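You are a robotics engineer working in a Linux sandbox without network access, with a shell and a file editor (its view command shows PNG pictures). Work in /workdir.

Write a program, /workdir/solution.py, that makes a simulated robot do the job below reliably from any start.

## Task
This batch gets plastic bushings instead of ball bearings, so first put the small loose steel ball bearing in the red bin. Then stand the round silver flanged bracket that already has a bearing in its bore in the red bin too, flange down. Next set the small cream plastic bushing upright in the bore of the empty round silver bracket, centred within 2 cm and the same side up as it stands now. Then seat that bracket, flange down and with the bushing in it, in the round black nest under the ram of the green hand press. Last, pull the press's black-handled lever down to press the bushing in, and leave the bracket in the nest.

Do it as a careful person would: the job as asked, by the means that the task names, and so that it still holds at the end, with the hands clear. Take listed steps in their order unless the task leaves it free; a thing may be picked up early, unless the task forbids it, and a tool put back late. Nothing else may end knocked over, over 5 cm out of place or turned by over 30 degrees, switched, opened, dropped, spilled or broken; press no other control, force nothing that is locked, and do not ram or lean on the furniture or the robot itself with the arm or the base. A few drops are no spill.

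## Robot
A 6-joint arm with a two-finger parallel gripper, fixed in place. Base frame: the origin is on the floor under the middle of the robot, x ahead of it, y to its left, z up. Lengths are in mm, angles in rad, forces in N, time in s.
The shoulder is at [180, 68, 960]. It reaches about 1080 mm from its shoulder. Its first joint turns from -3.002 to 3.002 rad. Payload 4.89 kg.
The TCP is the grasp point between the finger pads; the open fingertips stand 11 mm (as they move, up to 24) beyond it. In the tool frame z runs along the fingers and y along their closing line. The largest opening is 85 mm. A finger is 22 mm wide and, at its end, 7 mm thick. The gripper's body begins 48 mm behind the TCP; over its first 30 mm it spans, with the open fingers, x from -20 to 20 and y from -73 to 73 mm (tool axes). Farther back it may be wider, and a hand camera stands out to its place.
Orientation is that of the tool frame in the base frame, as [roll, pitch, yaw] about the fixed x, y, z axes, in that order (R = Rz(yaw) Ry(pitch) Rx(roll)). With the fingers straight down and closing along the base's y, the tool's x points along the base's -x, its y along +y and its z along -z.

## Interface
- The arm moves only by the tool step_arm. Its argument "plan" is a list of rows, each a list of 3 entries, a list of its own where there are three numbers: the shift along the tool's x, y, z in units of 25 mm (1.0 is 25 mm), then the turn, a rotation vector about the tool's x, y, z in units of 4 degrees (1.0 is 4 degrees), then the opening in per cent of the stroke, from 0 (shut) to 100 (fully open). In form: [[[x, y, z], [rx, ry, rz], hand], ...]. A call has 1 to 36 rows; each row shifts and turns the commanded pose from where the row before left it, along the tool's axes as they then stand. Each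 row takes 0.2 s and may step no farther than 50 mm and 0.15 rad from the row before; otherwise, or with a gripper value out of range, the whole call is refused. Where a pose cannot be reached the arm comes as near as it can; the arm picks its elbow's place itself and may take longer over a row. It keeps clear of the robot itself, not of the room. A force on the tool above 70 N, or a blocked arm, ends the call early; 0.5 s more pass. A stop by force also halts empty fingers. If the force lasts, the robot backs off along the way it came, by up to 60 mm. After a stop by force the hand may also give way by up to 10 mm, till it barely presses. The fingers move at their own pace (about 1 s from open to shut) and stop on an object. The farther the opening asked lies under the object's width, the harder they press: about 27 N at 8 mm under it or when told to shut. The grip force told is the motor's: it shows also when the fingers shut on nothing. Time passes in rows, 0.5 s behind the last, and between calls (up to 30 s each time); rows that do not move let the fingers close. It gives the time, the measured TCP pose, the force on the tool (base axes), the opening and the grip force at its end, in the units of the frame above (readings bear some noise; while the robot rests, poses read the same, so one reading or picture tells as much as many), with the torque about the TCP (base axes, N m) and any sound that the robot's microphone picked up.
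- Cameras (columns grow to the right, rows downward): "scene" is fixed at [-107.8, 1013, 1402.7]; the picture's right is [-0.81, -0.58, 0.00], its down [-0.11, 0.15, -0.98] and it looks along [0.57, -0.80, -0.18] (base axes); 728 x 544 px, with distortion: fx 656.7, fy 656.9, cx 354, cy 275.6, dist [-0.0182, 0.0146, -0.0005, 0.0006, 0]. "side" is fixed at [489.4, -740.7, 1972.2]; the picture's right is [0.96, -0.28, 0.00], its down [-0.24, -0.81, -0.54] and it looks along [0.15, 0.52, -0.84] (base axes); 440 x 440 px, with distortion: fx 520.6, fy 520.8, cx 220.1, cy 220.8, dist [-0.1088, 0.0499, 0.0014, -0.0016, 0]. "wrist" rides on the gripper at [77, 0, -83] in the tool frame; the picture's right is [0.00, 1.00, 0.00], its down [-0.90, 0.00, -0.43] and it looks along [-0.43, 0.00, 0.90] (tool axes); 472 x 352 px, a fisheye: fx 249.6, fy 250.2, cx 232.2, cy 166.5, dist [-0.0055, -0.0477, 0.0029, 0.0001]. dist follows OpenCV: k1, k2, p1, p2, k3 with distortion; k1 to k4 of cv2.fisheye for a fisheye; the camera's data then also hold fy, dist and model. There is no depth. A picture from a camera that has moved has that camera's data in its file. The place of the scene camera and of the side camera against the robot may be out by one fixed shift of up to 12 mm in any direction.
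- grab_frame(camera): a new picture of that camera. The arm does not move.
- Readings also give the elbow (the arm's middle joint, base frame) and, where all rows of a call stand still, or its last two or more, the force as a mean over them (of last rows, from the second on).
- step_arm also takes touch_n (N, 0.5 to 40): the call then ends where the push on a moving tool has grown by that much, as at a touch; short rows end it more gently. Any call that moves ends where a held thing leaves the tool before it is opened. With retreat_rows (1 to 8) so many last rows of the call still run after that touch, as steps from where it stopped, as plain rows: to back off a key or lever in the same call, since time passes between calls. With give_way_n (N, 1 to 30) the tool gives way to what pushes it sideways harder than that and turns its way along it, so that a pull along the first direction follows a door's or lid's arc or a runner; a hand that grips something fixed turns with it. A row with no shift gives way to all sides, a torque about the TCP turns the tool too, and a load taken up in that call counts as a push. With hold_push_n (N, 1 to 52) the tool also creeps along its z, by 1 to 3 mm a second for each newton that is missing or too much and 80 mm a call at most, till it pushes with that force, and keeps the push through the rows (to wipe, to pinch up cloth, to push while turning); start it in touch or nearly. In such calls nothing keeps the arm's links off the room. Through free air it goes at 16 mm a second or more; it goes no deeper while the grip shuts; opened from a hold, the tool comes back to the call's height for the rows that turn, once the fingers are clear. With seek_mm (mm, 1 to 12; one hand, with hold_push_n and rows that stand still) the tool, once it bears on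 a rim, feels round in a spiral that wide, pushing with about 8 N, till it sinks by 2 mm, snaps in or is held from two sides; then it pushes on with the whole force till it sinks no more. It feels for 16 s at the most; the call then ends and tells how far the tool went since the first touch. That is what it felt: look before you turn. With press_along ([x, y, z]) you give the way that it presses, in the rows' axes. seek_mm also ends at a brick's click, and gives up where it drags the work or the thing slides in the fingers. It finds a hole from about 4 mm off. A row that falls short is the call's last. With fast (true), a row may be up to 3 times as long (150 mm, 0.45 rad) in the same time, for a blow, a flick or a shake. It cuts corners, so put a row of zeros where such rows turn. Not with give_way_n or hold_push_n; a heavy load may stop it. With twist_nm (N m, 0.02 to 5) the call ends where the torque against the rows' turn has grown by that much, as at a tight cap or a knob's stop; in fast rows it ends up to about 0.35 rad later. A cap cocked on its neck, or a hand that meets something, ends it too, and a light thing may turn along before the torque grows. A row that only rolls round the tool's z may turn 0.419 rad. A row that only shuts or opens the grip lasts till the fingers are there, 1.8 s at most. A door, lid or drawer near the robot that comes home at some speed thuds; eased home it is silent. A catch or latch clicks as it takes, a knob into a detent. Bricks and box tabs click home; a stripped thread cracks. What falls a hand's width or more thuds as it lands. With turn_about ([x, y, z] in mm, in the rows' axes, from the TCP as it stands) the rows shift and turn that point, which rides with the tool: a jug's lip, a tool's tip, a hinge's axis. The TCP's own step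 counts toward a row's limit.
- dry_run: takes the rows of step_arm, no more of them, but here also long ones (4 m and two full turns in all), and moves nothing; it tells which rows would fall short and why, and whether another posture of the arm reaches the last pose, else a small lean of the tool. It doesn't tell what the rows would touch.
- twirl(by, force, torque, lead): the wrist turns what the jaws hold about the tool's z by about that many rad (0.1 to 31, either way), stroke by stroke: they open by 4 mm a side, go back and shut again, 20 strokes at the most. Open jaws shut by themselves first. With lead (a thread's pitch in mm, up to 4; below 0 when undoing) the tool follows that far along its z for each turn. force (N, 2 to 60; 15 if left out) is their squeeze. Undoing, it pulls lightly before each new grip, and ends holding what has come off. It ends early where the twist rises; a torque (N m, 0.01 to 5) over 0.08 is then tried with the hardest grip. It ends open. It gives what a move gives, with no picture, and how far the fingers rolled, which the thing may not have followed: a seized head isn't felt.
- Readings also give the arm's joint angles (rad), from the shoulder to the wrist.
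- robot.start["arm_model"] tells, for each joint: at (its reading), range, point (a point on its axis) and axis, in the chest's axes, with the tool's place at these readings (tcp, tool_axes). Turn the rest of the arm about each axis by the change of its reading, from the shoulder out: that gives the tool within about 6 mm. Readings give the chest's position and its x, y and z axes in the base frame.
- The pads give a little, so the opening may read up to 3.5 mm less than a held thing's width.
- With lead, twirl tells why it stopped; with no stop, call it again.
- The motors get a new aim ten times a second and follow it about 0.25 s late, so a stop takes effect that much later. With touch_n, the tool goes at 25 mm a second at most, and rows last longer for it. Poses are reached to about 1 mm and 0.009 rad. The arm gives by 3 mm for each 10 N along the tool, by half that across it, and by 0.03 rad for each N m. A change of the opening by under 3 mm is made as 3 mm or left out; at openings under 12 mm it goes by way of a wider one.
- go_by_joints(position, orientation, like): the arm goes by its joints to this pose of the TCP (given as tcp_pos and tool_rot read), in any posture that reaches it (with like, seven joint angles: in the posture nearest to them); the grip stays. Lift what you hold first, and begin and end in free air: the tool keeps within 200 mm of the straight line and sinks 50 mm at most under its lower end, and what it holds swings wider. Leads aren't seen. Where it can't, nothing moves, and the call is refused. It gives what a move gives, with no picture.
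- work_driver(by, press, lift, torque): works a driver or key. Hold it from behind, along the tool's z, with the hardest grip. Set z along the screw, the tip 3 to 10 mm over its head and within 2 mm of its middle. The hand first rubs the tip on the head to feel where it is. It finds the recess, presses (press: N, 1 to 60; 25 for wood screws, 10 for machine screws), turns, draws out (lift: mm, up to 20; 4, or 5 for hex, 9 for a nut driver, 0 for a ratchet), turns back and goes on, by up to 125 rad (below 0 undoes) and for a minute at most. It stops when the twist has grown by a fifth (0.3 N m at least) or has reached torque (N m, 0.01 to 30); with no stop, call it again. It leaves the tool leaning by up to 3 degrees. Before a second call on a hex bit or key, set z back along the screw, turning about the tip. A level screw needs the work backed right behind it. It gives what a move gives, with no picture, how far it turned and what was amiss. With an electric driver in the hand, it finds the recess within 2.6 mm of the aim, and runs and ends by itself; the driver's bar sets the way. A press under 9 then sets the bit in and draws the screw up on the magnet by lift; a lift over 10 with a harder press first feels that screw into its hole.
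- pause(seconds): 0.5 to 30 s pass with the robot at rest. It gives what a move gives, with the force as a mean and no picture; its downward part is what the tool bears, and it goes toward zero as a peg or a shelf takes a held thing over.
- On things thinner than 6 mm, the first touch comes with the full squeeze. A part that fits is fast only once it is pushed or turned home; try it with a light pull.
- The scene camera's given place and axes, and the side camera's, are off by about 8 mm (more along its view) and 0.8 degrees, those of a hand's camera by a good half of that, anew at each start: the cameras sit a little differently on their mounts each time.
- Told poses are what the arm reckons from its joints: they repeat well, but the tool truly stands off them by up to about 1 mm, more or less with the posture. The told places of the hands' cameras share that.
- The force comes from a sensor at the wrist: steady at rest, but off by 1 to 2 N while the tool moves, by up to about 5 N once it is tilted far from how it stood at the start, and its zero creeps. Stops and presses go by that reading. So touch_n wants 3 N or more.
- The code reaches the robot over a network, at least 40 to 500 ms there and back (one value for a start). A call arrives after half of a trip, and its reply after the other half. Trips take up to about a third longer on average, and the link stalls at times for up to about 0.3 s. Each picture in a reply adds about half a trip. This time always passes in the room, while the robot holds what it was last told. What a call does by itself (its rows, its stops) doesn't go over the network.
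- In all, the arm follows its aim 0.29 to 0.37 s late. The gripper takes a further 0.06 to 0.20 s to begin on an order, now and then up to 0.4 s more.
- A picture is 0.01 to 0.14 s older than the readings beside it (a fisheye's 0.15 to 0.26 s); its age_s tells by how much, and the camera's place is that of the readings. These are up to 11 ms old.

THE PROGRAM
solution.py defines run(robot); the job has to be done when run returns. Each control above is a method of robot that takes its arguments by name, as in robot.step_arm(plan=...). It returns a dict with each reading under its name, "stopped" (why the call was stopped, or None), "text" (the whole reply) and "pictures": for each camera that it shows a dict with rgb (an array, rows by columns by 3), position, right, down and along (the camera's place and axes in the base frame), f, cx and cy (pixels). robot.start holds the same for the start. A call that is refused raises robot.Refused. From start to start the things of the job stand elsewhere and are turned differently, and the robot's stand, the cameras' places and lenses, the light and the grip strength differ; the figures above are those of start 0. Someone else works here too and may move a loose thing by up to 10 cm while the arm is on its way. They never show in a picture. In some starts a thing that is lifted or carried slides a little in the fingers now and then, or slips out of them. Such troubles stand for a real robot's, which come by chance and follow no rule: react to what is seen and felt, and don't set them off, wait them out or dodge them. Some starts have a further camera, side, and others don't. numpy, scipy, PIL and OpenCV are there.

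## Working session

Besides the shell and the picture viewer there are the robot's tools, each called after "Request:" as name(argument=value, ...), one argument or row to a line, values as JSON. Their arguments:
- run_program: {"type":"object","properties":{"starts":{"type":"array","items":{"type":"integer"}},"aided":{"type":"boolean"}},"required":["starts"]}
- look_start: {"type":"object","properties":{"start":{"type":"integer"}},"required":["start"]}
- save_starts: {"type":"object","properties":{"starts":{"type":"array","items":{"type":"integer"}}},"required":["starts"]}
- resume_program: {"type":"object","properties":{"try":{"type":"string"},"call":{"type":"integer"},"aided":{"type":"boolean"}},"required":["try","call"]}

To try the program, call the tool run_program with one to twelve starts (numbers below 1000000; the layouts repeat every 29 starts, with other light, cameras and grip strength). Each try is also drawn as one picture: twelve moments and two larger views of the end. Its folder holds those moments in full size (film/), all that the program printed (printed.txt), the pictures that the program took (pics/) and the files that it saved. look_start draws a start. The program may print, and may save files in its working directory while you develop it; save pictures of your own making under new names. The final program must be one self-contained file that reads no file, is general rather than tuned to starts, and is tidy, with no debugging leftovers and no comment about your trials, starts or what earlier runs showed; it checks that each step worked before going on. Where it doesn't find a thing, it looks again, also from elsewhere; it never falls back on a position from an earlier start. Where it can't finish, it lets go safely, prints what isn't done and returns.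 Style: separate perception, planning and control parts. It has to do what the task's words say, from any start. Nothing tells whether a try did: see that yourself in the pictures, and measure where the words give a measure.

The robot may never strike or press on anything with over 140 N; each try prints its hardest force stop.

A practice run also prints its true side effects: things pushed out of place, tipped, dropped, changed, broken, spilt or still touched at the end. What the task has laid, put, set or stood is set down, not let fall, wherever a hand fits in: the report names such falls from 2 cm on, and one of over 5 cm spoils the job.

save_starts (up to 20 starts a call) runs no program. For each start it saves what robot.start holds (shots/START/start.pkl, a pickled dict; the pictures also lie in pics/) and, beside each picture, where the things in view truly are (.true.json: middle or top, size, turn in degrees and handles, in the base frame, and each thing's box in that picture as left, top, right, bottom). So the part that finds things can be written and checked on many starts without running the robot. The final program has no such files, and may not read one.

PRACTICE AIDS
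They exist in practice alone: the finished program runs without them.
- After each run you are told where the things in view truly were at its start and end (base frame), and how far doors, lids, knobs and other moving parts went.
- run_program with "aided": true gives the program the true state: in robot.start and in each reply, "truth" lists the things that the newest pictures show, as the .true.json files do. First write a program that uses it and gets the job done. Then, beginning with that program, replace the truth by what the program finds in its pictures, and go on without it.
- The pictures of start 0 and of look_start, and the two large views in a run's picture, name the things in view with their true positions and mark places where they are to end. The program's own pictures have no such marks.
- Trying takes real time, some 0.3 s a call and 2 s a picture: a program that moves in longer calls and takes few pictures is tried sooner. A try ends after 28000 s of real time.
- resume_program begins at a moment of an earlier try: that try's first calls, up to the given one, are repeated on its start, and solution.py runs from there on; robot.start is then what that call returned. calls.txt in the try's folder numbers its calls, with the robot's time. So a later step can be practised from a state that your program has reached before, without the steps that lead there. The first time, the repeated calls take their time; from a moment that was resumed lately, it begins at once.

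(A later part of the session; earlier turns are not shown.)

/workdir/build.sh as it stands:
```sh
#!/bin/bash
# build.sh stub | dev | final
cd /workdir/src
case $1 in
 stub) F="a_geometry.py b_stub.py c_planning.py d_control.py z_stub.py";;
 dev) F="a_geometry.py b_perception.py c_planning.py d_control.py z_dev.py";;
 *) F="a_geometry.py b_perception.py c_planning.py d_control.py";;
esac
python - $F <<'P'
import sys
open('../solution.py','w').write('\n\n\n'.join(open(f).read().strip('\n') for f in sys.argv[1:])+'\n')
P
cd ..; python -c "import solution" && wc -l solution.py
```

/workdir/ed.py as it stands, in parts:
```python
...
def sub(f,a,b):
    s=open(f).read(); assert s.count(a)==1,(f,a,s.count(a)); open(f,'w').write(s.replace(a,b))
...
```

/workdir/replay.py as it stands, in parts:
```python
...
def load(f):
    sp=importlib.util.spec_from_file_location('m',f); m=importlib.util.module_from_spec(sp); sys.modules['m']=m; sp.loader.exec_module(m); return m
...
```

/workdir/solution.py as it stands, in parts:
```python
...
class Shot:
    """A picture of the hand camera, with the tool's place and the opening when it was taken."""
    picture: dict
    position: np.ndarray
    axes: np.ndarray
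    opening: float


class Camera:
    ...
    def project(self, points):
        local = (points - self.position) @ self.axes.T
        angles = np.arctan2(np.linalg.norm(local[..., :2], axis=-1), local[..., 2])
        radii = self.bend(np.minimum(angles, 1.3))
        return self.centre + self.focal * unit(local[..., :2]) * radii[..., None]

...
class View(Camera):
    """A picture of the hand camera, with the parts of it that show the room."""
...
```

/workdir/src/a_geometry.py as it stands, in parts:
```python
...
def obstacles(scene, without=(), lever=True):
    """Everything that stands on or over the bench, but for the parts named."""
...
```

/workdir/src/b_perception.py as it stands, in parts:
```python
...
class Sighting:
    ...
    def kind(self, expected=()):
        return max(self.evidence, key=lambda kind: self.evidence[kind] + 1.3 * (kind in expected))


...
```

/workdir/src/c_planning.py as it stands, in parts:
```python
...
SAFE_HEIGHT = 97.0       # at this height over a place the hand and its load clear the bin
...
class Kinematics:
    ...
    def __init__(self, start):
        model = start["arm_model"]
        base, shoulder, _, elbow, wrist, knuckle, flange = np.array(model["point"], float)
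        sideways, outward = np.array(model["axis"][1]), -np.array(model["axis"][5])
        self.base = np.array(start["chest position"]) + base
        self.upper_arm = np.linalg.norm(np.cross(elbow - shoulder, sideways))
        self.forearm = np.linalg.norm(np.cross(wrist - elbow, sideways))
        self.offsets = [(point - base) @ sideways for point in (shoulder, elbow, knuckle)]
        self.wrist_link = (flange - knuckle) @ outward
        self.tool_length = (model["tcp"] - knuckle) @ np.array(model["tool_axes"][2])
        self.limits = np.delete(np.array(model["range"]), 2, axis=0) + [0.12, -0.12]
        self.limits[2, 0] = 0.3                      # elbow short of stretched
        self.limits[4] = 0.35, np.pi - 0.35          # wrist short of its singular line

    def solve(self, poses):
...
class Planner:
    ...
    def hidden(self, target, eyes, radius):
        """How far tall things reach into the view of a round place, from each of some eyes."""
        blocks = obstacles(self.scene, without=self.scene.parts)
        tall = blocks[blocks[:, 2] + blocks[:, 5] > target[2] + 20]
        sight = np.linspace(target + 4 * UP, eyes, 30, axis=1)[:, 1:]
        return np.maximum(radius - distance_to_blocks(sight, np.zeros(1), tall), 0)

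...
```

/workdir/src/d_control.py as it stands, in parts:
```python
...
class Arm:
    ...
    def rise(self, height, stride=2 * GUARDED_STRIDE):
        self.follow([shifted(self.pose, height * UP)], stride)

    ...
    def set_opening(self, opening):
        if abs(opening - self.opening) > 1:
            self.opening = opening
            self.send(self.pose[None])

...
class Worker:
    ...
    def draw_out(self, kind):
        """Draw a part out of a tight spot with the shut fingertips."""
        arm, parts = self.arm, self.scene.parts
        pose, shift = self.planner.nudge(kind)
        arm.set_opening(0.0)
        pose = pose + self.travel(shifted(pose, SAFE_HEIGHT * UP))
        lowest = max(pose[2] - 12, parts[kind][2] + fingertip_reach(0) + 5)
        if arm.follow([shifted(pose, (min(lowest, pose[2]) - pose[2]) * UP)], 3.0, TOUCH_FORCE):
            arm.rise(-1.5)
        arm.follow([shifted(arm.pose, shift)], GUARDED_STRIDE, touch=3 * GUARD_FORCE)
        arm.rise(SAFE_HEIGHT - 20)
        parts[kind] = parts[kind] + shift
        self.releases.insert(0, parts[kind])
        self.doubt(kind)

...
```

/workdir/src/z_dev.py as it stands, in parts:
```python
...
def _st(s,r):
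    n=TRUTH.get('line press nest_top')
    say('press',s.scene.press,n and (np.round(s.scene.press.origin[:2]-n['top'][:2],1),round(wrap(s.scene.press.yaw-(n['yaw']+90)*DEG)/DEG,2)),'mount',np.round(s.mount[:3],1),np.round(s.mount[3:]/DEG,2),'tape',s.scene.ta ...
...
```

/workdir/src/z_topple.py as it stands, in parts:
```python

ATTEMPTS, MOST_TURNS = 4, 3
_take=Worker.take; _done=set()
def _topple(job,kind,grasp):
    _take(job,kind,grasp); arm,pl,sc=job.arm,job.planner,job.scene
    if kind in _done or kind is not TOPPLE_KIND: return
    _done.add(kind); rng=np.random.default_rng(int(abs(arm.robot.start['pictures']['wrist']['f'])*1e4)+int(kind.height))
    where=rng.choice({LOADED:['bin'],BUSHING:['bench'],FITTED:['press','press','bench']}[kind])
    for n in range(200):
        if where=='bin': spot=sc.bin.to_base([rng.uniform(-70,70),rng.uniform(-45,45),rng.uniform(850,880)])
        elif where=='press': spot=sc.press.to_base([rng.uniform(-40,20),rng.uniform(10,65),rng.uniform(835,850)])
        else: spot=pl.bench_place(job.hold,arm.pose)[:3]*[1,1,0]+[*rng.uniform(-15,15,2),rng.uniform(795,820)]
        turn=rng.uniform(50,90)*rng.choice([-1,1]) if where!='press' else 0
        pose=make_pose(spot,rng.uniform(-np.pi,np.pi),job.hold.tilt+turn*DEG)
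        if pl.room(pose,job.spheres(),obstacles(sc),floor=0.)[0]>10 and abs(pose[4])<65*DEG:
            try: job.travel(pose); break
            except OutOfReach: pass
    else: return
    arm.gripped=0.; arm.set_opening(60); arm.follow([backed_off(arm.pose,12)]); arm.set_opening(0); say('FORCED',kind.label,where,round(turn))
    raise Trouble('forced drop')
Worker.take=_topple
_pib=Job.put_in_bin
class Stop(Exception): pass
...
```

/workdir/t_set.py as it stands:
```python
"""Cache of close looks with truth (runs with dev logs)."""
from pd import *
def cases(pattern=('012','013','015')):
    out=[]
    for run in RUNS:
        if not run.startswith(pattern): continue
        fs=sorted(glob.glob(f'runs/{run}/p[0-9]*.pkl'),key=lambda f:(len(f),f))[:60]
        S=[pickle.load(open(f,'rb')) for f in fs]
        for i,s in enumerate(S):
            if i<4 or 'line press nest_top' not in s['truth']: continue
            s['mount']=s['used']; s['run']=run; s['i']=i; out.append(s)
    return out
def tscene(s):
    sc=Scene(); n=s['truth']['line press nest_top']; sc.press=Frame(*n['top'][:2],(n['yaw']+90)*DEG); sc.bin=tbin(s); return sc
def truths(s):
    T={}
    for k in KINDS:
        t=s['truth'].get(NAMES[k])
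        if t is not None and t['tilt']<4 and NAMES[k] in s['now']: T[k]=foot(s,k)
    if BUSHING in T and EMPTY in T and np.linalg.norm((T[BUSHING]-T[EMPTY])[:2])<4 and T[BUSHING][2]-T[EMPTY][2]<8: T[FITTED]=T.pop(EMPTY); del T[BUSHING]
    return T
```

```bash
cd /workdir && cat ed.py && cat t_plan.py && python - <<'E'
import pickle,glob,numpy as np
m=[]
for f in sorted(glob.glob('runs/01[2357]_start*/log.pkl')):
    L=pickle.load(open(f,'rb')); q=np.array([r['joint angles'] for r,_,_ in L]); k=q[:,5].argmax(); m.append((round(q[k,5],2),round(q[:,5].min(),2),f[5:17],L[k][0].get('where','')[:30]))
print(sorted(m)[::-1][:14]); print(min(x[1] for x in m))
E
```

```text
A,B,C,D,Z='src/a_geometry.py','src/b_perception.py','src/c_planning.py','src/d_control.py','src/z_dev.py'
def sub(f,a,b):
    s=open(f).read(); assert s.count(a)==1,(f,a,s.count(a)); open(f,'w').write(s.replace(a,b))
def between(f,a,b,new):
    """replace from the start of a up to (not including) b"""
    s=open(f).read(); assert s.count(a)==1,(f,a,s.count(a)); i=s.index(a); j=s.index(b,i+1); open(f,'w').write(s[:i]+new+s[j:])
import dev,time,sys,pickle
for f in ('a_geometry','b_perception','c_planning'): exec(compile(open(f'src/{f}.py').read(),f,'exec'))
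np.set_printoptions(suppress=True,precision=2,linewidth=170)
def scene_of(i):
    T=dev.truth(i); R,o=dev.frame(i); s=Scene(); s.press=Frame(o[0],o[1],np.arctan2(R[1,0],R[0,0]))
    b=T['red reject bin']; s.bin=Frame(*b['centre'][:2],b['yaw']*DEG); s.tape=Frame(*s.press.to_base([30,-200 if i%29==16 else -170,0])[:2],0)
    for k,n in zip(KINDS,('ball bearing','loaded bearing bracket','drive coupling','bearing bracket')): s.parts[k]=np.array([*T[n]['centre'][:2],750.])
    return s
if __name__=='__main__':
    for i in eval(sys.argv[1]):
        t0=time.time(); st=dev.load(i); s=scene_of(i); P=Planner(Kinematics(st),s); cur=make_pose(st['tcp_pos'],0); out=[]; TL=np.array([0,15,30,45])*DEG
        def d(p,k):
            if p is None: raise Trouble('no grasp '+k.label)
            return '(t%d g%d)'%(round(p[4]/DEG),P.room(p,hand_spheres(k.opening),obstacles(s,(k,EMPTY) if k is BUSHING else (k,)))[0])
        def go(p,h=None,extra=(),o=42):
            global cur
            sp=np.vstack([hand_spheres(28),h.spheres()]) if h else hand_spheres(o)
            w=P.way(cur,p,sp,bool(h)); L=np.linalg.norm(np.diff(w,axis=0)[:,:3],axis=1).sum()-np.linalg.norm(cur[:3]-p[:3])
            if h: out.append('w%d^%d_%d'%(L,np.array(w)[:,2].max()-750,np.linalg.norm((w[2]-w[1])[:2]))+('!OFF' if not over_bench(s.press,np.array(w)[2:-1,:3],(-10,0)).all() else ''))
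            elif L>200: out.append('e%d'%L)
            cur=w[-1]
        def see(p,dist,slope,turn=0,o=42):
            v=P.viewpoint(p,dist,hand_spheres(o),TL,slope*DEG,turn*DEG); go(v,o=o); e=v[:3]+tool_axes(v)@HAND_CAMERA-p; sl=np.arccos(e[2]/dist)/DEG
            if abs(sl-slope)>16: out.append('s%d/%d'%(sl,slope))
        try:
            go(P.overview(),o=85); N=s.press.to_base([0,0,NEST_Z]); see(N,270,40,o=85); see(N,270,35,-60,o=85)
            for p,t in P.lookouts()[:3]: see(p,330,20,o=85)
            for k in KINDS: see(s.parts[k],205,15,o=85)
            for k in (BEARING,LOADED):
                g=P.grasp(k,P.bin_places); out.append(d(g,k)); go(shifted(g,SAFE_HEIGHT*UP)); cur=shifted(cur,(14-SAFE_HEIGHT)*UP); h=Hold(k,g[4],tool_axes(g).T@(s.parts.pop(k)-g[:3])); out+=["OFFMID"]*bool(np.linalg.norm(h.in_hand-planned_hold(k,g[4],0).in_hand)>1)
                p=P.choose(*P.bin_places(h),cur); go(shifted(p,SAFE_HEIGHT*UP),h,bin_leeway(s)); s.parts[k]=p[:3]+tool_axes(p)@h.in_hand; out.append(d(p,k)); see(s.parts[k],205,15)
            k=BUSHING; g=P.grasp(k,P.bore_places); out.append(d(g,k)); go(shifted(g,SAFE_HEIGHT*UP)); cur=shifted(cur,(14-SAFE_HEIGHT)*UP); h=Hold(k,g[4],tool_axes(g).T@(s.parts.pop(k)-g[:3])); out+=["OFFMID"]*bool(np.linalg.norm(h.in_hand-planned_hold(k,g[4],0).in_hand)>1)
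            p=P.choose(*P.bore_places(h),cur); out.append(d(p,k)); go(shifted(p,HOVER*UP),h); s.parts[FITTED]=s.parts.pop(EMPTY)
            k=FITTED; g=P.grasp(k,tilts=[NEST_TILT]); out.append(d(g,k)); go(shifted(g,SAFE_HEIGHT*UP)); cur=shifted(cur,(14-SAFE_HEIGHT)*UP); h=Hold(k,g[4],tool_axes(g).T@(s.parts.pop(k)-g[:3])); out+=["OFFMID"]*bool(np.linalg.norm(h.in_hand-planned_hold(k,g[4],0).in_hand)>1)
            a=P.nest_approach(h); go(a[0],h); out.append('nest h%d g%d'%(wrap(a[1][3]-s.press.yaw)/DEG,P.room_along([a[0],shifted(a[1],NEST_HOVER*UP)],hand_spheres(42),obstacles(s)))); cur=a[2]+cur-a[0]; see(N,260,40)
            g=P.lever_grip(); arc=P.lever_arc(np.linspace(0,LEVER_TRAVEL,11),*g); go(backed_off(arc[0],75),o=56); see(N,260,40,o=56); go(P.overview())
        except Trouble as e: out.append('TROUBLE '+str(e))
        print(i,' '.join(out),'%.0fs'%(time.time()-t0),flush=True)
[(np.float64(2.76), np.float64(1.37), '017_start132', '_run/travel/follow/send'), (np.float64(2.67), np.float64(0.78), '017_start140', '_run/follow/send'), (np.float64(2.58), np.float64(0.42), '017_start138', '_run/travel/follow/send'), (np.float64(2.49), np.float64(0.37), '017_start142', '_run/travel/follow/send'), (np.float64(2.48), np.float64(1.31), '017_start131', '_run/travel/follow/send'), (np.float64(2.48), np.float64(0.38), '017_start137', '_run/travel/follow/send'), (np.float64(2.47), np.float64(0.39), '017_start136', '_run/travel/follow/send'), (np.float64(2.44), np.float64(0.71), '017_start139', '_run/follow/send'), (np.float64(2.38), np.float64(0.72), '017_start135', '_run/follow/send'), (np.float64(2.35), np.float64(1.38), '015_start116', 'pull_lever/follow/send'), (np.float64(2.35), np.float64(1.38), '013_start3/l', 'pull_lever/follow/send'), (np.float64(2.35), np.float64(1.38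), '012_start9/l', 'pull_lever/travel/follow/send'), (np.float64(2.35), np.float64(1.38), '012_start7/l', 'pull_lever/travel/follow/send'), (np.float64(2.35), np.float64(1.38), '012_start22/', 'pull_lever/follow/send')]
0.37
```

```bash
cd /workdir && python - <<'E'
from ed import *
sub(C,"        self.limits[4] = 0.35, np.pi - 0.35          # wrist short of its singular line\n",
      "        self.limits[4] = 0.35, 2.52                  # wrist neither straight nor against the hand\n")
sub(C,"""        blocks = obstacles(self.scene, without=self.scene.parts)
        costs = np.abs(offsets)""","""        blocks = obstacles(self.scene)
        costs = np.abs(offsets)""")
sub(D,"""        arm.rise(SAFE_HEIGHT - 20)
        parts[kind] = parts[kind] + shift
""","""        arm.rise(SAFE_HEIGHT - 20)
        arm.set_opening(kind.opening)
        parts[kind] = parts[kind] + shift
""")
E
(timeout 550 python t_plan.py "range(0,29,2)" > /tmp/p0.txt &  timeout 550 python t_plan.py "range(1,29,2)" > /tmp/p1.txt; wait); cat /tmp/p0.txt /tmp/p1.txt | sort -n | cut -c1-230
```

```text
0 (t0 g17) w67^126_0 (t0 g14) (t0 g32) w75^129_75 (t0 g16) (t0 g40) (t0 g60) w26^73_65 (t45 g23) w46^95_223 nest h-40 g10 8s
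1 (t0 g14) w64^126_0 (t0 g14) (t15 g14) w353^131_0 (t15 g18) (t8 g60) (t8 g22) w25^75_110 (t45 g23) w115^95_41 nest h-40 g10 8s
2 (t0 g58) w77^126_135 (t0 g14) (t8 g52) w67^130_0 (t8 g15) (t0 g24) (t0 g60) w23^73_43 (t45 g23) w48^95_352 nest h-40 g10 8s
3 s39/15 (t0 g60) w72^126_44 (t0 g14) (t15 g35) w75^131_34 (t15 g18) (t8 g58) (t8 g23) w47^75_47 (t45 g23) w47^95_159 nest h-40 g10 8s
4 (t0 g15) w73^126_28 (t0 g14) (t0 g37) w76^129_51 (t0 g16) (t15 g37) (t15 g21) w26^75_289 (t45 g15) w41^95_26 nest h-40 g10 7s
5 (t0 g16) w106^126_0 (t0 g14) (t8 g34) w71^130_0 (t8 g17) (t0 g60) (t0 g16) w26^73_214 (t45 g17) w146^145_0 nest h-40 g10 7s
6 s44/15 (t0 g26) w72^126_44 (t0 g14) (t22 g7) w73^131_29 (t22 g15) (t0 g16) (t0 g60) w23^73_41 (t45 g23) w41^95_92 nest h-40 g10 9s
7 (t0 g35) w66^126_0 (t0 g14) (t0 g60) w75^129_11 (t0 g16) (t8 g12) (t8 g27) w130^127_373 (t45 g23) w46^95_146 nest h-40 g10 9s
8 (t0 g33) w74^126_89 (t0 g14) (t15 g59) w71^131_0 (t15 g16) (t0 g60) (t0 g60) w25^73_124 (t45 g23) w47^95_225 nest h-40 g10 10s
9 (t0 g32) w70^126_0 (t0 g14) (t8 g33) w184^130_0 (t8 g15) (t0 g41) (t0 g21) w23^73_38 (t45 g23) w45^95_159 nest h-40 g10 10s
10 (t0 g15) w67^126_0 (t0 g14) (t0 g14) w74^129_42 (t0 g16) (t0 g17) (t0 g60) w80^73_0 (t45 g23) w43^95_111 nest h-40 g10 6s
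11 s35/15 (t8 g23) w64^127_0 (t8 g14) (t22 g14) w68^131_0 (t22 g16) (t0 g40) (t0 g60) w24^73_67 (t45 g23) w48^95_368 nest h-40 g10 6s
12 s35/15 (t0 g41) w68^126_0 (t0 g14) (t22 g21) w69^131_0 (t22 g15) (t0 g60) (t0 g14) w68^73_177 (t45 g15) w37^95_58 nest h-40 g10 6s
13 (t8 g15) w69^127_0 (t8 g16) (t0 g43) w63^129_0 (t0 g16) (t0 g22) (t0 g45) w25^73_44 (t45 g23) w48^95_337 nest h-40 g10 6s
14 (t0 g17) w75^126_34 (t0 g14) (t15 g29) w76^131_72 (t15 g18) (t0 g14) (t0 g60) w25^73_145 (t45 g23) w44^95_148 nest h-40 g10 6s
15 (t8 g13) w65^127_0 (t8 g16) (t0 g52) w71^129_0 (t0 g16) (t0 g24) (t0 g60) w22^73_25 (t45 g23) w39^95_82 nest h-59 g9 6s
16 (t0 g29) w68^126_0 (t0 g14) (t8 g9) e276 w366^130_0!OFF (t8 g13) (t0 g60) (t0 g33) w25^73_101 (t45 g23) w46^95_203 nest h-40 g10 9s
17 s35/15 s39/15 (t0 g6) w74^126_0 (t0 g14) (t-22 g13) w68^131_0 (t-22 g13) e324 (t0 g14) (t0 g60) w26^73_0 (t45 g23) w45^95_175 nest h-40 g10 5s
18 (t8 g60) w72^127_0 (t8 g12) (t8 g13) OFFMID w83^130_0 (t8 g7) (t0 g60) (t0 g60) w26^73_179 (t45 g23) w45^95_181 nest h-40 g10 7s
19 (t8 g60) w73^127_38 (t8 g14) (t15 g12) w97^131_0 (t15 g14) (t15 g60) (t15 g43) w26^75_205 (t45 g23) w46^95_191 nest h-40 g10 6s
20 (t0 g32) w61^126_0 (t0 g14) (t0 g27) w72^129_0 (t0 g16) (t0 g40) (t0 g15) w21^73_12 (t45 g19) w87^115_307 nest h-40 g10 7s
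21 (t-15 g7) w56^128_0 (t-15 g17) (t0 g20) w64^129_0 (t0 g16) (t0 g60) (t0 g40) w70^73_96 (t45 g23) w45^95_151 nest h-40 g10 7s
22 (t15 g49) w72^128_0 (t15 g14) (t0 g40) w62^129_0 (t0 g16) (t0 g60) (t0 g60) w21^73_18 (t45 g23) w45^95_163 nest h-40 g10 6s
23 s35/15 (t0 g39) w73^126_9 (t0 g14) (t8 g12) w64^130_0 (t8 g18) (t8 g15) (t8 g28) w100^75_0 (t45 g23) w42^95_59 nest h-40 g10 6s
24 (t0 g14) w60^126_0 (t0 g14) (t-8 g40) w68^130_0 (t-8 g18) (t0 g60) (t0 g60) w25^73_96 (t45 g23) w48^95_343 nest h-40 g10 7s
25 s50/15 (t15 g6) OFFMID w72^128_0 (t15 g15) (t-22 g9) e369 w515^131_0 (t-22 g13) e313 (t0 g60) (t0 g58) w25^73_107 (t45 g23) w47^95_243 nest h-40 g10 6s
26 (t0 g25) w71^126_23 (t0 g14) (t0 g59) w68^129_0 (t0 g16) (t0 g48) (t0 g60) w24^73_64 (t45 g23) w48^95_324 nest h-40 g10 6s
27 (t15 g38) w70^128_22 (t15 g11) (t-22 g60) w67^131_0 (t-22 g20) e433 s35/15 (t0 g60) (t0 g60) w22^73_23 (t45 g23) w47^95_277 nest h-40 g10 7s
28 (t0 g27) w61^126_0 (t0 g14) (t15 g13) w74^131_0 (t15 g16) s35/15 (t0 g60) (t0 g24) w23^73_49 (t45 g23) w47^95_237 nest h-40 g10 7s
```

```bash
cd /workdir && python - <<'E'
from ed import *
f='src/z_topple.py'
s=open(f).read(); s=s[:s.index('_pib=Job')]
s=s.replace("if kind in _done or kind is not TOPPLE_KIND: return","if kind in _done or kind is not TOPPLE[int(arm.robot.start['pictures']['wrist']['f']*1e4)%len(TOPPLE)]: return").replace("ATTEMPTS, MOST_TURNS = 4, 3","ATTEMPTS, MOST_TURNS = 5, 3")
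open(f,'w').write(s)
E
./build.sh dev; cat src/z_topple.py >> solution.py; echo "TOPPLE=[FITTED,FITTED,BUSHING]" >> solution.py; python -c "import solution"
```

```text
2062 solution.py
```

Request:
run_program(
  starts=[154,155,156,157,158,159,160,161],
  aided=true,
)

```text
start 154: the program ran to its end; ended at 940 s after 310 calls; force stops 0; side effects: none; picture: runs/023_start154/film.png
truly, at the start (base frame, mm): ball bearing middle [941.0, -124.0, 754.0], turned 75.0 degrees; red reject bin middle [867.0, 56.0, 787.0], turned 110.0 degrees; loaded bearing bracket middle [867.0, -207.0, 758.0], turned 79.0 degrees; red reject bin top [867.0, 56.0, 753.0], turned 110.0 degrees; drive coupling middle [740.0, -52.0, 758.0], turned -93.0 degrees; bearing bracket middle [784.0, -118.0, 758.0], turned -159.0 degrees; line press nest top [740.0, -380.0, 800.0], turned -90.0 degrees; line press lever middle [799.0, -434.0, 1265.0], turned to -0.0 degrees (shut 0.0, open 100.0)
truly, at the end (base frame, mm): ball bearing middle [895.0, 41.0, 758.0], turned 118.0 degrees; red reject bin middle [867.0, 56.0, 787.0], turned 110.0 degrees; loaded bearing bracket middle [847.0, 69.0, 762.0], turned 143.0 degrees; red reject bin top [867.0, 56.0, 753.0], turned 110.0 degrees; drive coupling middle [740.0, -380.0, 812.0], turned 128.0 degrees; bearing bracket middle [739.0, -380.0, 808.0], turned -175.0 degrees; line press nest top [740.0, -380.0, 800.0], turned -90.0 degrees; line press lever middle [799.0, -434.0, 1265.0], turned to -0.0 degrees (shut 0.0, open 100.0); line press ram middle [740.0, -380.0, 1025.0], slid to 0.0 (shut 0.0, open 40.0); voltage source power switch middle [936.0, -325.0, 1326.0], turned to -0.0 degrees (shut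 0.0, open 50.0)
truly, parts that move: line press lever turns from 0 (shut) to 100 (open) degrees: -0 at the start, -0 to 91.9 on the way, -0 at the end; line press ram slides from 0 (shut) to 40 (open) mm: 0 at the start, 0 to 36.8 on the way, 0 at the end; voltage source power switch turns from 0 (shut) to 50 (open) degrees: -0 at the start, -0 to -0 on the way, -0 at the end; ball bearing slides from 0 (shut) to 6 (open) mm: 0 at the start, 0 to 0 on the way, 0 at the end; power meter power switch turns from 0 (shut) to 50 (open) degrees: -0 at the start, -0 to -0 on the way, -0 at the end; voltage source dial turns from 0 (shut) to 240 (open) degrees: 0 at the start, 0 to 0 on the way, 0 at the end
Trying to put the ball bearing in the bin: the ball bearing is not where it was.
Trying to seat the bracket in the nest: forced drop.
Trying to seat the bracket in the nest: the bushing has left the bracket.
The job is done.

start 155: the program ran to its end; ended at 914 s after 247 calls; force stops 0; side effects: none; picture: runs/023_start155/film.png
truly, at the start (base frame, mm): ball bearing middle [806.0, -182.0, 754.0], turned 171.0 degrees; red reject bin middle [880.0, -28.0, 787.0], turned -93.0 degrees; loaded bearing bracket middle [681.0, -273.0, 758.0], turned -17.0 degrees; red reject bin top [880.0, -28.0, 753.0], turned -93.0 degrees; drive coupling middle [890.0, 119.0, 758.0], turned 107.0 degrees; bearing bracket middle [674.0, -145.0, 758.0], turned 7.0 degrees; line press nest top [740.0, -380.0, 800.0], turned -90.0 degrees; line press lever middle [799.0, -434.0, 1265.0], turned to -0.0 degrees (shut 0.0, open 100.0)
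truly, at the end (base frame, mm): ball bearing middle [859.0, -50.0, 758.0], turned -141.0 degrees; red reject bin middle [880.0, -28.0, 787.0], turned -93.0 degrees; loaded bearing bracket middle [897.0, -9.0, 762.0], turned 64.0 degrees; red reject bin top [880.0, -28.0, 753.0], turned -93.0 degrees; drive coupling middle [725.0, -368.0, 817.0], turned 103.0 degrees; bearing bracket middle [725.0, -368.0, 813.0], turned -1.0 degrees; line press nest top [740.0, -380.0, 800.0], turned -90.0 degrees; line press lever middle [799.0, -434.0, 1265.0], turned to -0.0 degrees (shut 0.0, open 100.0); line press ram middle [740.0, -380.0, 1025.0], slid to 0.0 (shut 0.0, open 40.0); voltage source power switch middle [936.0, -325.0, 1326.0], turned to -0.0 degrees (shut 0.0, open 50.0)
truly, parts that move: line press lever turns from 0 (shut) to 100 (open) degrees: -0 at the start, -0 to -0 on the way, -0 at the end; line press ram slides from 0 (shut) to 40 (open) mm: 0 at the start, 0 to 0 on the way, 0 at the end; ball bearing slides from 0 (shut) to 6 (open) mm: 0 at the start, 0 to 0 on the way, 0 at the end; voltage source power switch turns from 0 (shut) to 50 (open) degrees: -0 at the start, -0 to -0 on the way, -0 at the end; power meter power switch turns from 0 (shut) to 50 (open) degrees: -0 at the start, -0 to -0 on the way, -0 at the end
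Trying to seat the bracket in the nest: forced drop.
Trying to seat the bracket in the nest: the empty bracket was not found.
Not done: seat the bracket in the nest; press the bushing in.

start 156: the program ran to its end; ended at 487 s after 176 calls; force stops 0; side effects: none; picture: runs/023_start156/film.png
truly, at the start (base frame, mm): ball bearing middle [858.0, -237.0, 754.0], turned 126.0 degrees; red reject bin middle [1004.0, -160.0, 787.0], turned -88.0 degrees; loaded bearing bracket middle [853.0, -313.0, 758.0], turned 108.0 degrees; red reject bin top [1004.0, -160.0, 753.0], turned -88.0 degrees; drive coupling middle [884.0, 21.0, 758.0], turned -96.0 degrees; bearing bracket middle [787.0, 69.0, 758.0], turned -121.0 degrees; line press nest top [790.0, -430.0, 800.0], turned -90.0 degrees; line press lever middle [849.0, -484.0, 1265.0], turned to -0.0 degrees (shut 0.0, open 100.0)
truly, at the end (base frame, mm): ball bearing middle [982.0, -136.0, 758.0], turned 138.0 degrees; red reject bin middle [1004.0, -160.0, 787.0], turned -88.0 degrees; loaded bearing bracket middle [1004.0, -180.0, 762.0], turned 169.0 degrees; red reject bin top [1004.0, -160.0, 753.0], turned -88.0 degrees; drive coupling middle [791.0, -429.0, 812.0], turned -106.0 degrees; bearing bracket middle [790.0, -429.0, 808.0], turned -152.0 degrees; line press nest top [790.0, -430.0, 800.0], turned -90.0 degrees; line press lever middle [849.0, -484.0, 1265.0], turned to -0.0 degrees (shut 0.0, open 100.0); line press ram middle [790.0, -430.0, 1025.0], slid to 0.0 (shut 0.0, open 40.0); voltage source power switch middle [986.0, -375.0, 1326.0], turned to -0.0 degrees (shut 0.0, open 50.0)
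truly, parts that move: line press lever turns from 0 (shut) to 100 (open) degrees: -0 at the start, -0 to 91.7 on the way, -0 at the end; line press ram slides from 0 (shut) to 40 (open) mm: 0 at the start, 0 to 36.7 on the way, 0 at the end; ball bearing slides from 0 (shut) to 6 (open) mm: 0 at the start, 0 to 0 on the way, 0 at the end; voltage source power switch turns from 0 (shut) to 50 (open) degrees: -0 at the start, -0 to -0 on the way, -0 at the end; power meter power switch turns from 0 (shut) to 50 (open) degrees: -0 at the start, -0 to -0 on the way, -0 at the end; voltage source dial turns from 0 (shut) to 240 (open) degrees: 0 at the start, 0 to 0 on the way, 0 at the end
Trying to seat the bracket in the nest: the fingers have lost their hold.
The job is done.

start 157: the program ran to its end; ended at 640 s after 223 calls; force stops 0; side effects: none; picture: runs/023_start157/film.png
truly, at the start (base frame, mm): ball bearing middle [753.0, 86.0, 754.0], turned 30.0 degrees; red reject bin middle [921.0, -54.0, 787.0], turned 28.0 degrees; loaded bearing bracket middle [874.0, -246.0, 758.0], turned 66.0 degrees; red reject bin top [921.0, -54.0, 753.0], turned 28.0 degrees; drive coupling middle [762.0, 165.0, 758.0], turned -39.0 degrees; bearing bracket middle [758.0, -265.0, 758.0], turned -66.0 degrees; line press nest top [740.0, -380.0, 800.0], turned -90.0 degrees; line press lever middle [799.0, -434.0, 1265.0], turned to -0.0 degrees (shut 0.0, open 100.0)
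truly, at the end (base frame, mm): ball bearing middle [891.0, -47.0, 758.0], turned 25.0 degrees; red reject bin middle [921.0, -54.0, 787.0], turned 28.0 degrees; loaded bearing bracket middle [946.0, -57.0, 762.0], turned 50.0 degrees; red reject bin top [921.0, -54.0, 753.0], turned 28.0 degrees; drive coupling middle [741.0, -381.0, 812.0], turned -20.0 degrees; bearing bracket middle [742.0, -381.0, 808.0], turned -18.0 degrees; line press nest top [740.0, -380.0, 800.0], turned -90.0 degrees; line press lever middle [799.0, -434.0, 1265.0], turned to -0.0 degrees (shut 0.0, open 100.0); line press ram middle [740.0, -380.0, 1025.0], slid to 0.0 (shut 0.0, open 40.0)
truly, parts that move: line press lever turns from 0 (shut) to 100 (open) degrees: -0 at the start, -0 to 91.8 on the way, -0 at the end; line press ram slides from 0 (shut) to 40 (open) mm: 0 at the start, 0 to 36.7 on the way, 0 at the end; ball bearing slides from 0 (shut) to 6 (open) mm: 0 at the start, 0 to 0 on the way, 0 at the end; power meter power switch turns from 0 (shut) to 50 (open) degrees: -0 at the start, -0 to -0 on the way, -0 at the end; voltage source dial turns from 0 (shut) to 240 (open) degrees: 0 at the start, 0 to 0 on the way, 0 at the end
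Trying to seat the bracket in the nest: forced drop.
The job is done.

start 158: the program ran to its end; ended at 732 s after 307 calls; force stops 0; side effects: none; picture: runs/023_start158/film.png
truly, at the start (base frame, mm): ball bearing middle [788.0, -248.0, 754.0], turned -56.0 degrees; red reject bin middle [883.0, -52.0, 787.0], turned 91.0 degrees; loaded bearing bracket middle [729.0, -92.0, 758.0], turned 88.0 degrees; red reject bin top [883.0, -52.0, 753.0], turned 91.0 degrees; drive coupling middle [875.0, 133.0, 758.0], turned 75.0 degrees; bearing bracket middle [740.0, 83.0, 758.0], turned 67.0 degrees; line press nest top [740.0, -380.0, 800.0], turned -90.0 degrees; line press lever middle [799.0, -434.0, 1265.0], turned to -0.0 degrees (shut 0.0, open 100.0)
truly, at the end (base frame, mm): ball bearing middle [963.0, -152.0, 758.0], turned -58.0 degrees; red reject bin middle [942.0, -129.0, 787.0], turned 91.0 degrees; loaded bearing bracket middle [927.0, -110.0, 762.0], turned 90.0 degrees; red reject bin top [942.0, -129.0, 753.0], turned 91.0 degrees; drive coupling middle [740.0, -379.0, 812.0], turned -102.0 degrees; bearing bracket middle [741.0, -379.0, 808.0], turned 141.0 degrees; line press nest top [740.0, -380.0, 800.0], turned -90.0 degrees; line press lever middle [799.0, -434.0, 1265.0], turned to -0.0 degrees (shut 0.0, open 100.0); line press ram middle [740.0, -380.0, 1025.0], slid to 0.0 (shut 0.0, open 40.0); voltage source power switch middle [936.0, -325.0, 1326.0], turned to -0.0 degrees (shut 0.0, open 50.0)
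truly, parts that move: line press lever turns from 0 (shut) to 100 (open) degrees: -0 at the start, -0 to 91.8 on the way, -0 at the end; line press ram slides from 0 (shut) to 40 (open) mm: 0 at the start, 0 to 36.7 on the way, 0 at the end; ball bearing slides from 0 (shut) to 6 (open) mm: 0 at the start, 0 to 0 on the way, 0 at the end; voltage source power switch turns from 0 (shut) to 50 (open) degrees: -0 at the start, -0 to -0 on the way, -0 at the end; power meter power switch turns from 0 (shut) to 50 (open) degrees: -0 at the start, -0 to -0 on the way, -0 at the end; voltage source dial turns from 0 (shut) to 240 (open) degrees: 0 at the start, 0 to 0 on the way, 0 at the end
Trying to seat the bracket in the nest: forced drop.
Trying to seat the bracket in the nest: the empty bracket does not stand upright.
Trying to seat the bracket in the nest: the bushing has left the bracket.
The job is done.

start 159: the program ran to its end; ended at 527 s after 201 calls; force stops 0; side effects: none; picture: runs/023_start159/film.png
truly, at the start (base frame, mm): ball bearing middle [708.0, -134.0, 754.0], turned -12.0 degrees; red reject bin middle [911.0, 120.0, 787.0], turned 96.0 degrees; loaded bearing bracket middle [831.0, -234.0, 758.0], turned -160.0 degrees; red reject bin top [911.0, 120.0, 753.0], turned 96.0 degrees; drive coupling middle [945.0, -52.0, 758.0], turned -106.0 degrees; bearing bracket middle [767.0, -124.0, 758.0], turned -82.0 degrees; line press nest top [740.0, -380.0, 800.0], turned -90.0 degrees; line press lever middle [799.0, -434.0, 1265.0], turned to -0.0 degrees (shut 0.0, open 100.0)
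truly, at the end (base frame, mm): ball bearing middle [891.0, 143.0, 758.0], turned 12.0 degrees; red reject bin middle [911.0, 120.0, 787.0], turned 96.0 degrees; loaded bearing bracket middle [928.0, 101.0, 762.0], turned -137.0 degrees; red reject bin top [911.0, 120.0, 753.0], turned 96.0 degrees; drive coupling middle [739.0, -380.0, 812.0], turned -151.0 degrees; bearing bracket middle [739.0, -379.0, 808.0], turned -106.0 degrees; line press nest top [740.0, -380.0, 800.0], turned -90.0 degrees; line press lever middle [799.0, -434.0, 1265.0], turned to -0.0 degrees (shut 0.0, open 100.0); line press ram middle [740.0, -380.0, 1025.0], slid to 0.0 (shut 0.0, open 40.0); voltage source power switch middle [936.0, -325.0, 1326.0], turned to -0.0 degrees (shut 0.0, open 50.0)
truly, parts that move: line press lever turns from 0 (shut) to 100 (open) degrees: -0 at the start, -0 to 91.7 on the way, -0 at the end; line press ram slides from 0 (shut) to 40 (open) mm: 0 at the start, 0 to 36.7 on the way, 0 at the end; ball bearing slides from 0 (shut) to 6 (open) mm: 0 at the start, 0 to 0 on the way, 0 at the end; voltage source power switch turns from 0 (shut) to 50 (open) degrees: -0 at the start, -0 to -0 on the way, -0 at the end; power meter power switch turns from 0 (shut) to 50 (open) degrees: -0 at the start, -0 to -0 on the way, -0 at the end; voltage source dial turns from 0 (shut) to 240 (open) degrees: 0 at the start, 0 to 0 on the way, 0 at the end
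Trying to seat the bracket in the nest: forced drop.
The job is done.

start 160: the program ran to its end; ended at 1585 s after 523 calls; force stops 0; side effects: coupling on the floor; picture: runs/023_start160/film.png
truly, at the start (base frame, mm): ball bearing middle [187.0, 876.0, 754.0], turned 178.0 degrees; red reject bin middle [51.0, 731.0, 787.0], turned -95.0 degrees; loaded bearing bracket middle [169.0, 518.0, 758.0], turned 102.0 degrees; red reject bin top [51.0, 731.0, 753.0], turned -95.0 degrees; drive coupling middle [196.0, 603.0, 758.0], turned -47.0 degrees; bearing bracket middle [256.0, 631.0, 758.0], turned -53.0 degrees; line press nest top [382.0, 792.0, 800.0], turned 45.0 degrees; line press lever middle [378.0, 872.0, 1265.0], turned to -0.0 degrees (shut 0.0, open 100.0); power meter power switch middle [-188.0, 499.0, 1326.0], turned to -0.0 degrees (shut 0.0, open 50.0)
truly, at the end (base frame, mm): ball bearing middle [73.0, 754.0, 758.0], turned -179.0 degrees; red reject bin middle [51.0, 731.0, 787.0], turned -95.0 degrees; loaded bearing bracket middle [33.0, 714.0, 762.0], turned 76.0 degrees; red reject bin top [51.0, 731.0, 753.0], turned -95.0 degrees; drive coupling middle [341.0, 625.0, 8.0], turned -78.0 degrees; bearing bracket middle [353.0, 718.0, 793.0], turned -17.0 degrees; line press nest top [382.0, 792.0, 800.0], turned 45.0 degrees; line press lever middle [378.0, 872.0, 1265.0], turned to -0.0 degrees (shut 0.0, open 100.0); line press ram middle [382.0, 792.0, 1025.0], slid to 0.0 (shut 0.0, open 40.0); voltage source power switch middle [204.0, 892.0, 1326.0], turned to -0.0 degrees (shut 0.0, open 50.0)
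truly, parts that move: line press lever turns from 0 (shut) to 100 (open) degrees: -0 at the start, -0 to -0 on the way, -0 at the end; power meter power switch turns from 0 (shut) to 50 (open) degrees: -0 at the start, -0 to -0 on the way, -0 at the end; line press ram slides from 0 (shut) to 40 (open) mm: 0 at the start, 0 to 0 on the way, 0 at the end; voltage source power switch turns from 0 (shut) to 50 (open) degrees: -0 at the start, -0 to -0 on the way, -0 at the end; ball bearing slides from 0 (shut) to 6 (open) mm: 0 at the start, 0 to 0 on the way, 0 at the end
Trying to seat the bracket in the nest: forced drop.
Trying to seat the bracket in the nest: the bushing has left the bracket.
Trying to set the bushing in the empty bracket: the hand has no room to reach the bushing.
Trying to set the bushing in the empty bracket: the hand has no room to reach the bushing.
Trying to set the bushing in the empty bracket: the hand has no room to reach the bushing.
Trying to set the bushing in the empty bracket: the hand has no room to reach the bushing.
Trying to set the bushing in the empty bracket: the hand has no room to reach the bushing.
Not done: set the bushing in the empty bracket; seat the bracket in the nest; press the bushing in.

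start 161: the program ran to its end; ended at 587 s after 222 calls; force stops 0; side effects: none; picture: runs/023_start161/film.png
truly, at the start (base frame, mm): ball bearing middle [723.0, -123.0, 754.0], turned 124.0 degrees; red reject bin middle [917.0, -240.0, 787.0], turned -88.0 degrees; loaded bearing bracket middle [743.0, -537.0, 758.0], turned 25.0 degrees; red reject bin top [917.0, -240.0, 753.0], turned -88.0 degrees; drive coupling middle [717.0, 25.0, 758.0], turned -20.0 degrees; bearing bracket middle [792.0, -102.0, 758.0], turned 94.0 degrees; line press nest top [790.0, -430.0, 800.0], turned -90.0 degrees; line press lever middle [849.0, -484.0, 1265.0], turned to -0.0 degrees (shut 0.0, open 100.0)
truly, at the end (base frame, mm): ball bearing middle [941.0, -264.0, 758.0], turned 138.0 degrees; red reject bin middle [917.0, -240.0, 787.0], turned -88.0 degrees; loaded bearing bracket middle [902.0, -221.0, 762.0], turned -50.0 degrees; red reject bin top [917.0, -240.0, 753.0], turned -88.0 degrees; drive coupling middle [792.0, -429.0, 812.0], turned -56.0 degrees; bearing bracket middle [790.0, -429.0, 808.0], turned 73.0 degrees; line press nest top [790.0, -430.0, 800.0], turned -90.0 degrees; line press lever middle [849.0, -484.0, 1265.0], turned to -0.0 degrees (shut 0.0, open 100.0); line press ram middle [790.0, -430.0, 1025.0], slid to 0.0 (shut 0.0, open 40.0)
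truly, parts that move: line press lever turns from 0 (shut) to 100 (open) degrees: -0 at the start, -0 to 91.2 on the way, -0 at the end; line press ram slides from 0 (shut) to 40 (open) mm: 0 at the start, 0 to 36.5 on the way, 0 at the end; ball bearing slides from 0 (shut) to 6 (open) mm: 0 at the start, 0 to 0 on the way, 0 at the end; voltage source power switch turns from 0 (shut) to 50 (open) degrees: -0 at the start, -0 to -0 on the way, -0 at the end; power meter power switch turns from 0 (shut) to 50 (open) degrees: -0 at the start, -0 to -0 on the way, -0 at the end; voltage source dial turns from 0 (shut) to 240 (open) degrees: 0 at the start, 0 to 0 on the way, 0 at the end
Trying to put the ball bearing in the bin: the ball bearing is not where it was.
Trying to seat the bracket in the nest: forced drop.
The job is done.
```

```bash
cd /workdir; for s in 154 155 157 158 159 160 161; do echo == $s; grep -E "FORCED|LIE|TURN|NUDGE|rim grip|TROUBLE|STOP|DONE" runs/023_start$s/notes.txt | cut -c1-170 | head -24; done; cat pm.py t_show.py
```

```text
== 154
28 TROUBLE the ball bearing is not where it was
106 FORCED bracket with the bushing press 0
106 TROUBLE forced drop
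115 p32 LIE empty bracket 3 100 (180, 0.62, [-0.6, 0.5]) true 0 [-18.  12. 813.] False
121 p35 LIE empty bracket 3 0 (180, 0.71, [-1.6, 1.5]) true 0 [-18.  12. 813.] False
121 TURN (50, -68, -62)
126 rim grip 45.6
140 p38 LIE empty bracket 3 100 (180, 1.21, [-0.2, 1.4, ('TILT', 180)]) true 180 [ 43. 201. 758.] False
147 p41 LIE empty bracket 3 0 (180, 1.17, [0.8, 0.4, ('TILT', 180)]) true 180 [ 43. 201. 758.] False
147 TURN (42, -70, -68)
151 rim grip 45.9
165 p44 LIE empty bracket 3 100 (0, 1.03, [0.4, 0.7]) true 0 [  4. 228. 758.] False
167 TROUBLE the bushing has left the bracket
176 p49 LIE bushing 3 100 None true 0 [-76. 224. 758.] False
183 p52 LIE bushing 3 100 (90, 0.86, [1.3, 0.2]) true 0 [-76. 224. 758.] False
190 p55 LIE bushing 3 0 (0, 0.95, [0.1, 0.8]) true 0 [-76. 224. 758.] False
== 155
99 FORCED bracket with the bushing press 0
99 TROUBLE forced drop
108 p29 LIE empty bracket 3 100 None true 0 [-16.  11. 813.] False
115 p32 LIE empty bracket 3 100 None true 0 [-16.  11. 813.] False
121 p35 LIE empty bracket 3 100 None true 0 [-16.  11. 813.] False
128 p38 LIE empty bracket 3 100 None true 0 [-16.  11. 813.] False
135 p41 LIE empty bracket 3 100 None true 0 [-16.  11. 813.] False
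142 p44 LIE empty bracket 3 100 None true 0 [-16.  11. 813.] False
149 p47 LIE empty bracket 3 100 None true 0 [-16.  11. 813.] False
156 p50 LIE empty bracket 3 100 None true 0 [-16.  11. 813.] False
163 p53 LIE empty bracket 3 100 None true 0 [-16.  11. 813.] False
170 p56 LIE empty bracket 3 100 None true 0 [-16.  11. 813.] False
177 p59 LIE empty bracket 3 100 (100, 0.7, [127.6, 7.6]) true 0 [-16.  11. 813.] False
183 p62 LIE empty bracket 3 0 None true 0 [-16.  11. 813.] False
183 TROUBLE the empty bracket was not found
== 157
97 FORCED bracket with the bushing press 0
97 TROUBLE forced drop
106 p28 LIE empty bracket 3 100 None true 0 [-18.   9. 813.] False
112 p31 LIE empty bracket 3 100 (15, 0.75, [1.0, 4.6]) true 0 [-18.   9. 813.] False
118 p34 LIE empty bracket 3 0 (15, 0.71, [0.0, 3.3]) true 0 [-18.   9. 813.] False
118 TURN (42, 27, 0)
123 rim grip 45.5
135 p37 LIE empty bracket 3 100 (0, 1.05, [0.9, 1.0]) true 0 [ 49. 478. 758.] False
== 158
99 FORCED bracket with the bushing press 0
99 TROUBLE forced drop
108 p29 LIE empty bracket 3 100 (180, 0.65, [-0.0, 1.6]) true 0 [-19.  11. 813.] False
114 p32 LIE empty bracket 3 0 (180, 0.78, [-0.0, 0.6]) true 0 [-19.  11. 813.] False
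114 TURN (50, -68, -62)
119 rim grip 45.5
131 p35 LIE empty bracket 3 100 (160, 1.1, [0.8, 0.3, ('TILT', 173)]) true 173 [ 50. 440. 760.] False
138 p38 LIE empty bracket 3 0 (160, 1.07, [0.1, 0.8, ('TILT', 173)]) true 173 [ 50. 440. 760.] False
138 TURN (50, -68, -47)
142 rim grip 48.1
156 p41 LIE empty bracket 3 100 (28, 1.01, [-0.2, 2.0, ('TILT', 24)]) true 24 [ 49. 439. 767.] False
163 p44 LIE empty bracket 3 0 (28, 0.95, [-0.0, 0.0, ('TILT', 24)]) true 24 [ 49. 439. 767.] False
163 TURN (2, -26, 0)
167 rim grip 46.7
172 TROUBLE the empty bracket does not stand upright
179 p47 LIE empty bracket 3 100 (0, 0.91, [0.8, 1.6]) true 0 [ 48. 448. 758.] False
181 TROUBLE the bushing has left the bracket
190 p52 LIE bushing 3 100 (0, 0.9, [1.0, 1.6]) true 0 [ 74. 424. 758.] False
== 159
97 FORCED bracket with the bushing press 0
97 TROUBLE forced drop
106 p28 LIE empty bracket 3 100 (100, 0.56, [1.2, 9.9]) true 0 [-19.  12. 813.] False
112 p31 LIE empty bracket 3 0 (15, 0.74, [-1.8, 2.7]) true 0 [-19.  12. 813.] False
112 TURN (42, 27, 0)
117 rim grip 45.6
129 p34 LIE empty bracket 3 100 (0, 1.09, [0.1, -0.3]) true 0 [ 49. 210. 758.] False
== 160
98 FORCED bracket with the bushing press 0
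98 TROUBLE forced drop
106 p28 LIE empty bracket 3 100 (0, 0.8, [1.3, 1.8]) true 0 [-33.  73. 793.] False
108 TROUBLE the bushing has left the bracket
116 p33 LIE bushing 3 100 None true 0 [-91. 147.   8.] False
122 p36 LIE bushing 3 100 None true 0 [-91. 147.   8.] False
129 p39 LIE bushing 3 100 None true 0 [-91. 147.   8.] False
136 p42 LIE bushing 3 100 None true 0 [-91. 147.   8.] False
143 p45 LIE bushing 3 100 None true 0 [-91. 147.   8.] False
149 p48 LIE bushing 3 100 None true 0 [-91. 147.   8.] False
155 p51 LIE bushing 3 100 (90, 0.79, [150.5, 331.2]) true 0 [-91. 147.   8.] False
159 p53 LIE bushing 2 0 (90, 0.73, [149.2, 348.9]) true 0 [-91. 147.   8.] False
159 TURN None
159 TROUBLE the hand has no room to reach the bushing
167 p57 LIE bushing 3 100 None true 0 [-91. 147.   8.] False
173 p60 LIE bushing 3 100 None true 0 [-91. 147.   8.] False
180 p63 LIE bushing 3 100 None true 0 [-91. 147.   8.] False
187 p66 LIE bushing 3 100 None true 0 [-91. 147.   8.] False
194 p69 LIE bushing 3 100 None true 0 [-91. 147.   8.] False
200 p72 LIE bushing 3 100 None true 0 [-91. 147.   8.] False
207 p75 LIE bushing 3 100 (90, 0.76, [242.8, 328.5]) true 0 [-91. 147.   8.] False
213 p78 LIE bushing 3 0 (90, 0.72, [242.2, 326.9]) true 0 [-91. 147.   8.] False
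213 TURN None
213 TROUBLE the hand has no room to reach the bushing
== 161
30 TROUBLE the ball bearing is not where it was
113 FORCED bracket with the bushing press 0
113 TROUBLE forced drop
122 p34 LIE empty bracket 3 100 (15, 0.61, [1.3, -0.1]) true 0 [-19.  12. 813.] False
128 p37 LIE empty bracket 3 0 (15, 0.68, [1.4, -0.1]) true 0 [-19.  12. 813.] False
128 TURN (34, 48, 1)
133 rim grip 46.5
145 p40 LIE empty bracket 3 100 (0, 0.95, [0.2, 0.3]) true 0 [ 53. 421. 758.] False
import sys,pickle,cv2,numpy as np
run=sys.argv[1]; ims=[]
for a in sys.argv[2:]:
    r,k=(a.split(':') if ':' in a else (run,a))
    d=pickle.load(open(f'runs/{r}/p%02d.pkl'%int(k),'rb')); im=cv2.resize(d['pic']['rgb'],(472,352))[:,:,::-1].copy()
    cv2.putText(im,a+' '+d['tag'][-45:],(3,14),0,0.45,(0,255,255),1); ims.append(im)
while len(ims)%3: ims.append(ims[0]*0)
cv2.imwrite('v/a.png',np.vstack([np.hstack(ims[i:i+3]) for i in range(0,len(ims),3)]))
from t_set import *
ims=[]
for a in sys.argv[1:]:
    r,k=a.split(':'); run=r[:3]+'_start'+r[3:]; s=pickle.load(open(f'runs/{run}/p%02d.pkl'%int(k),'rb')); s['mount']=s['used']
    sc=tscene(s); v=view(s); e=Eyes(sc); aim=v.places(v.centre[None]+[0,-40],BENCH_Z+10)[0]
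    im=np.ascontiguousarray(dev.gam(s['pic']['rgb'],.8)[:,:,::-1])
    for x in e.sightings(v,aim*[1,1,0]+BENCH_Z*UP,230 if 'scan' in s['tag'] else 115):
        p=tuple(v.project(x.foot).astype(int).tolist()); cv2.drawMarker(im,p,(0,255,255),0,6); cv2.putText(im,x.kind().label[:3]+' %.2f'%x.score,(p[0]+14,p[1]),0,.4,(0,255,255))
        print(a,x.kind().label,round(x.score,2),{k.label[:5]:round(float(q),1) for k,q in x.evidence.items()})
    im=cv2.resize(im,(472,352)); cv2.putText(im,a,(3,14),0,.45,(0,255,255)); ims.append(im)
while len(ims)%3: ims.append(ims[0]*0)
cv2.imwrite('v/a.png',np.vstack([np.hstack(ims[i:i+3]) for i in range(0,len(ims),3)]))
```

```bash
cd /workdir && python - <<'E'
import pickle,cv2,numpy as np
from solution import *
ims=[]
for r,k in [('155',27),('155',28),('155',29),('154',33),('154',34),('154',35),('158',30),('158',31),('158',32),('155',3),('154',3),('158',3)]:
    d=pickle.load(open(f'runs/023_start{r}/p%02d.pkl'%k,'rb')); v=View(Shot(d['pic'],d['position'],d['axes'],d['width']),d['used'])
    n=np.array(d['truth']['line press nest_top']['top'],float); p=v.project(n).astype(int); im=d['pic']['rgb'][:,:,::-1]
    im=cv2.copyMakeBorder(im,100,100,100,100,0)[p[1]+25:p[1]+175,p[0]+25:p[0]+175]
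    im=(255*(im/255.)**.7).astype(np.uint8); im=cv2.resize(im,(330,330),interpolation=cv2.INTER_CUBIC); cv2.putText(im,f'{r}:{k}',(3,14),0,.5,(0,255,255)); ims.append(im)
cv2.imwrite('v/a.png',np.vstack([np.hstack(ims[i:i+3]) for i in range(0,12,3)]))
E
```

```text
(no output)
```

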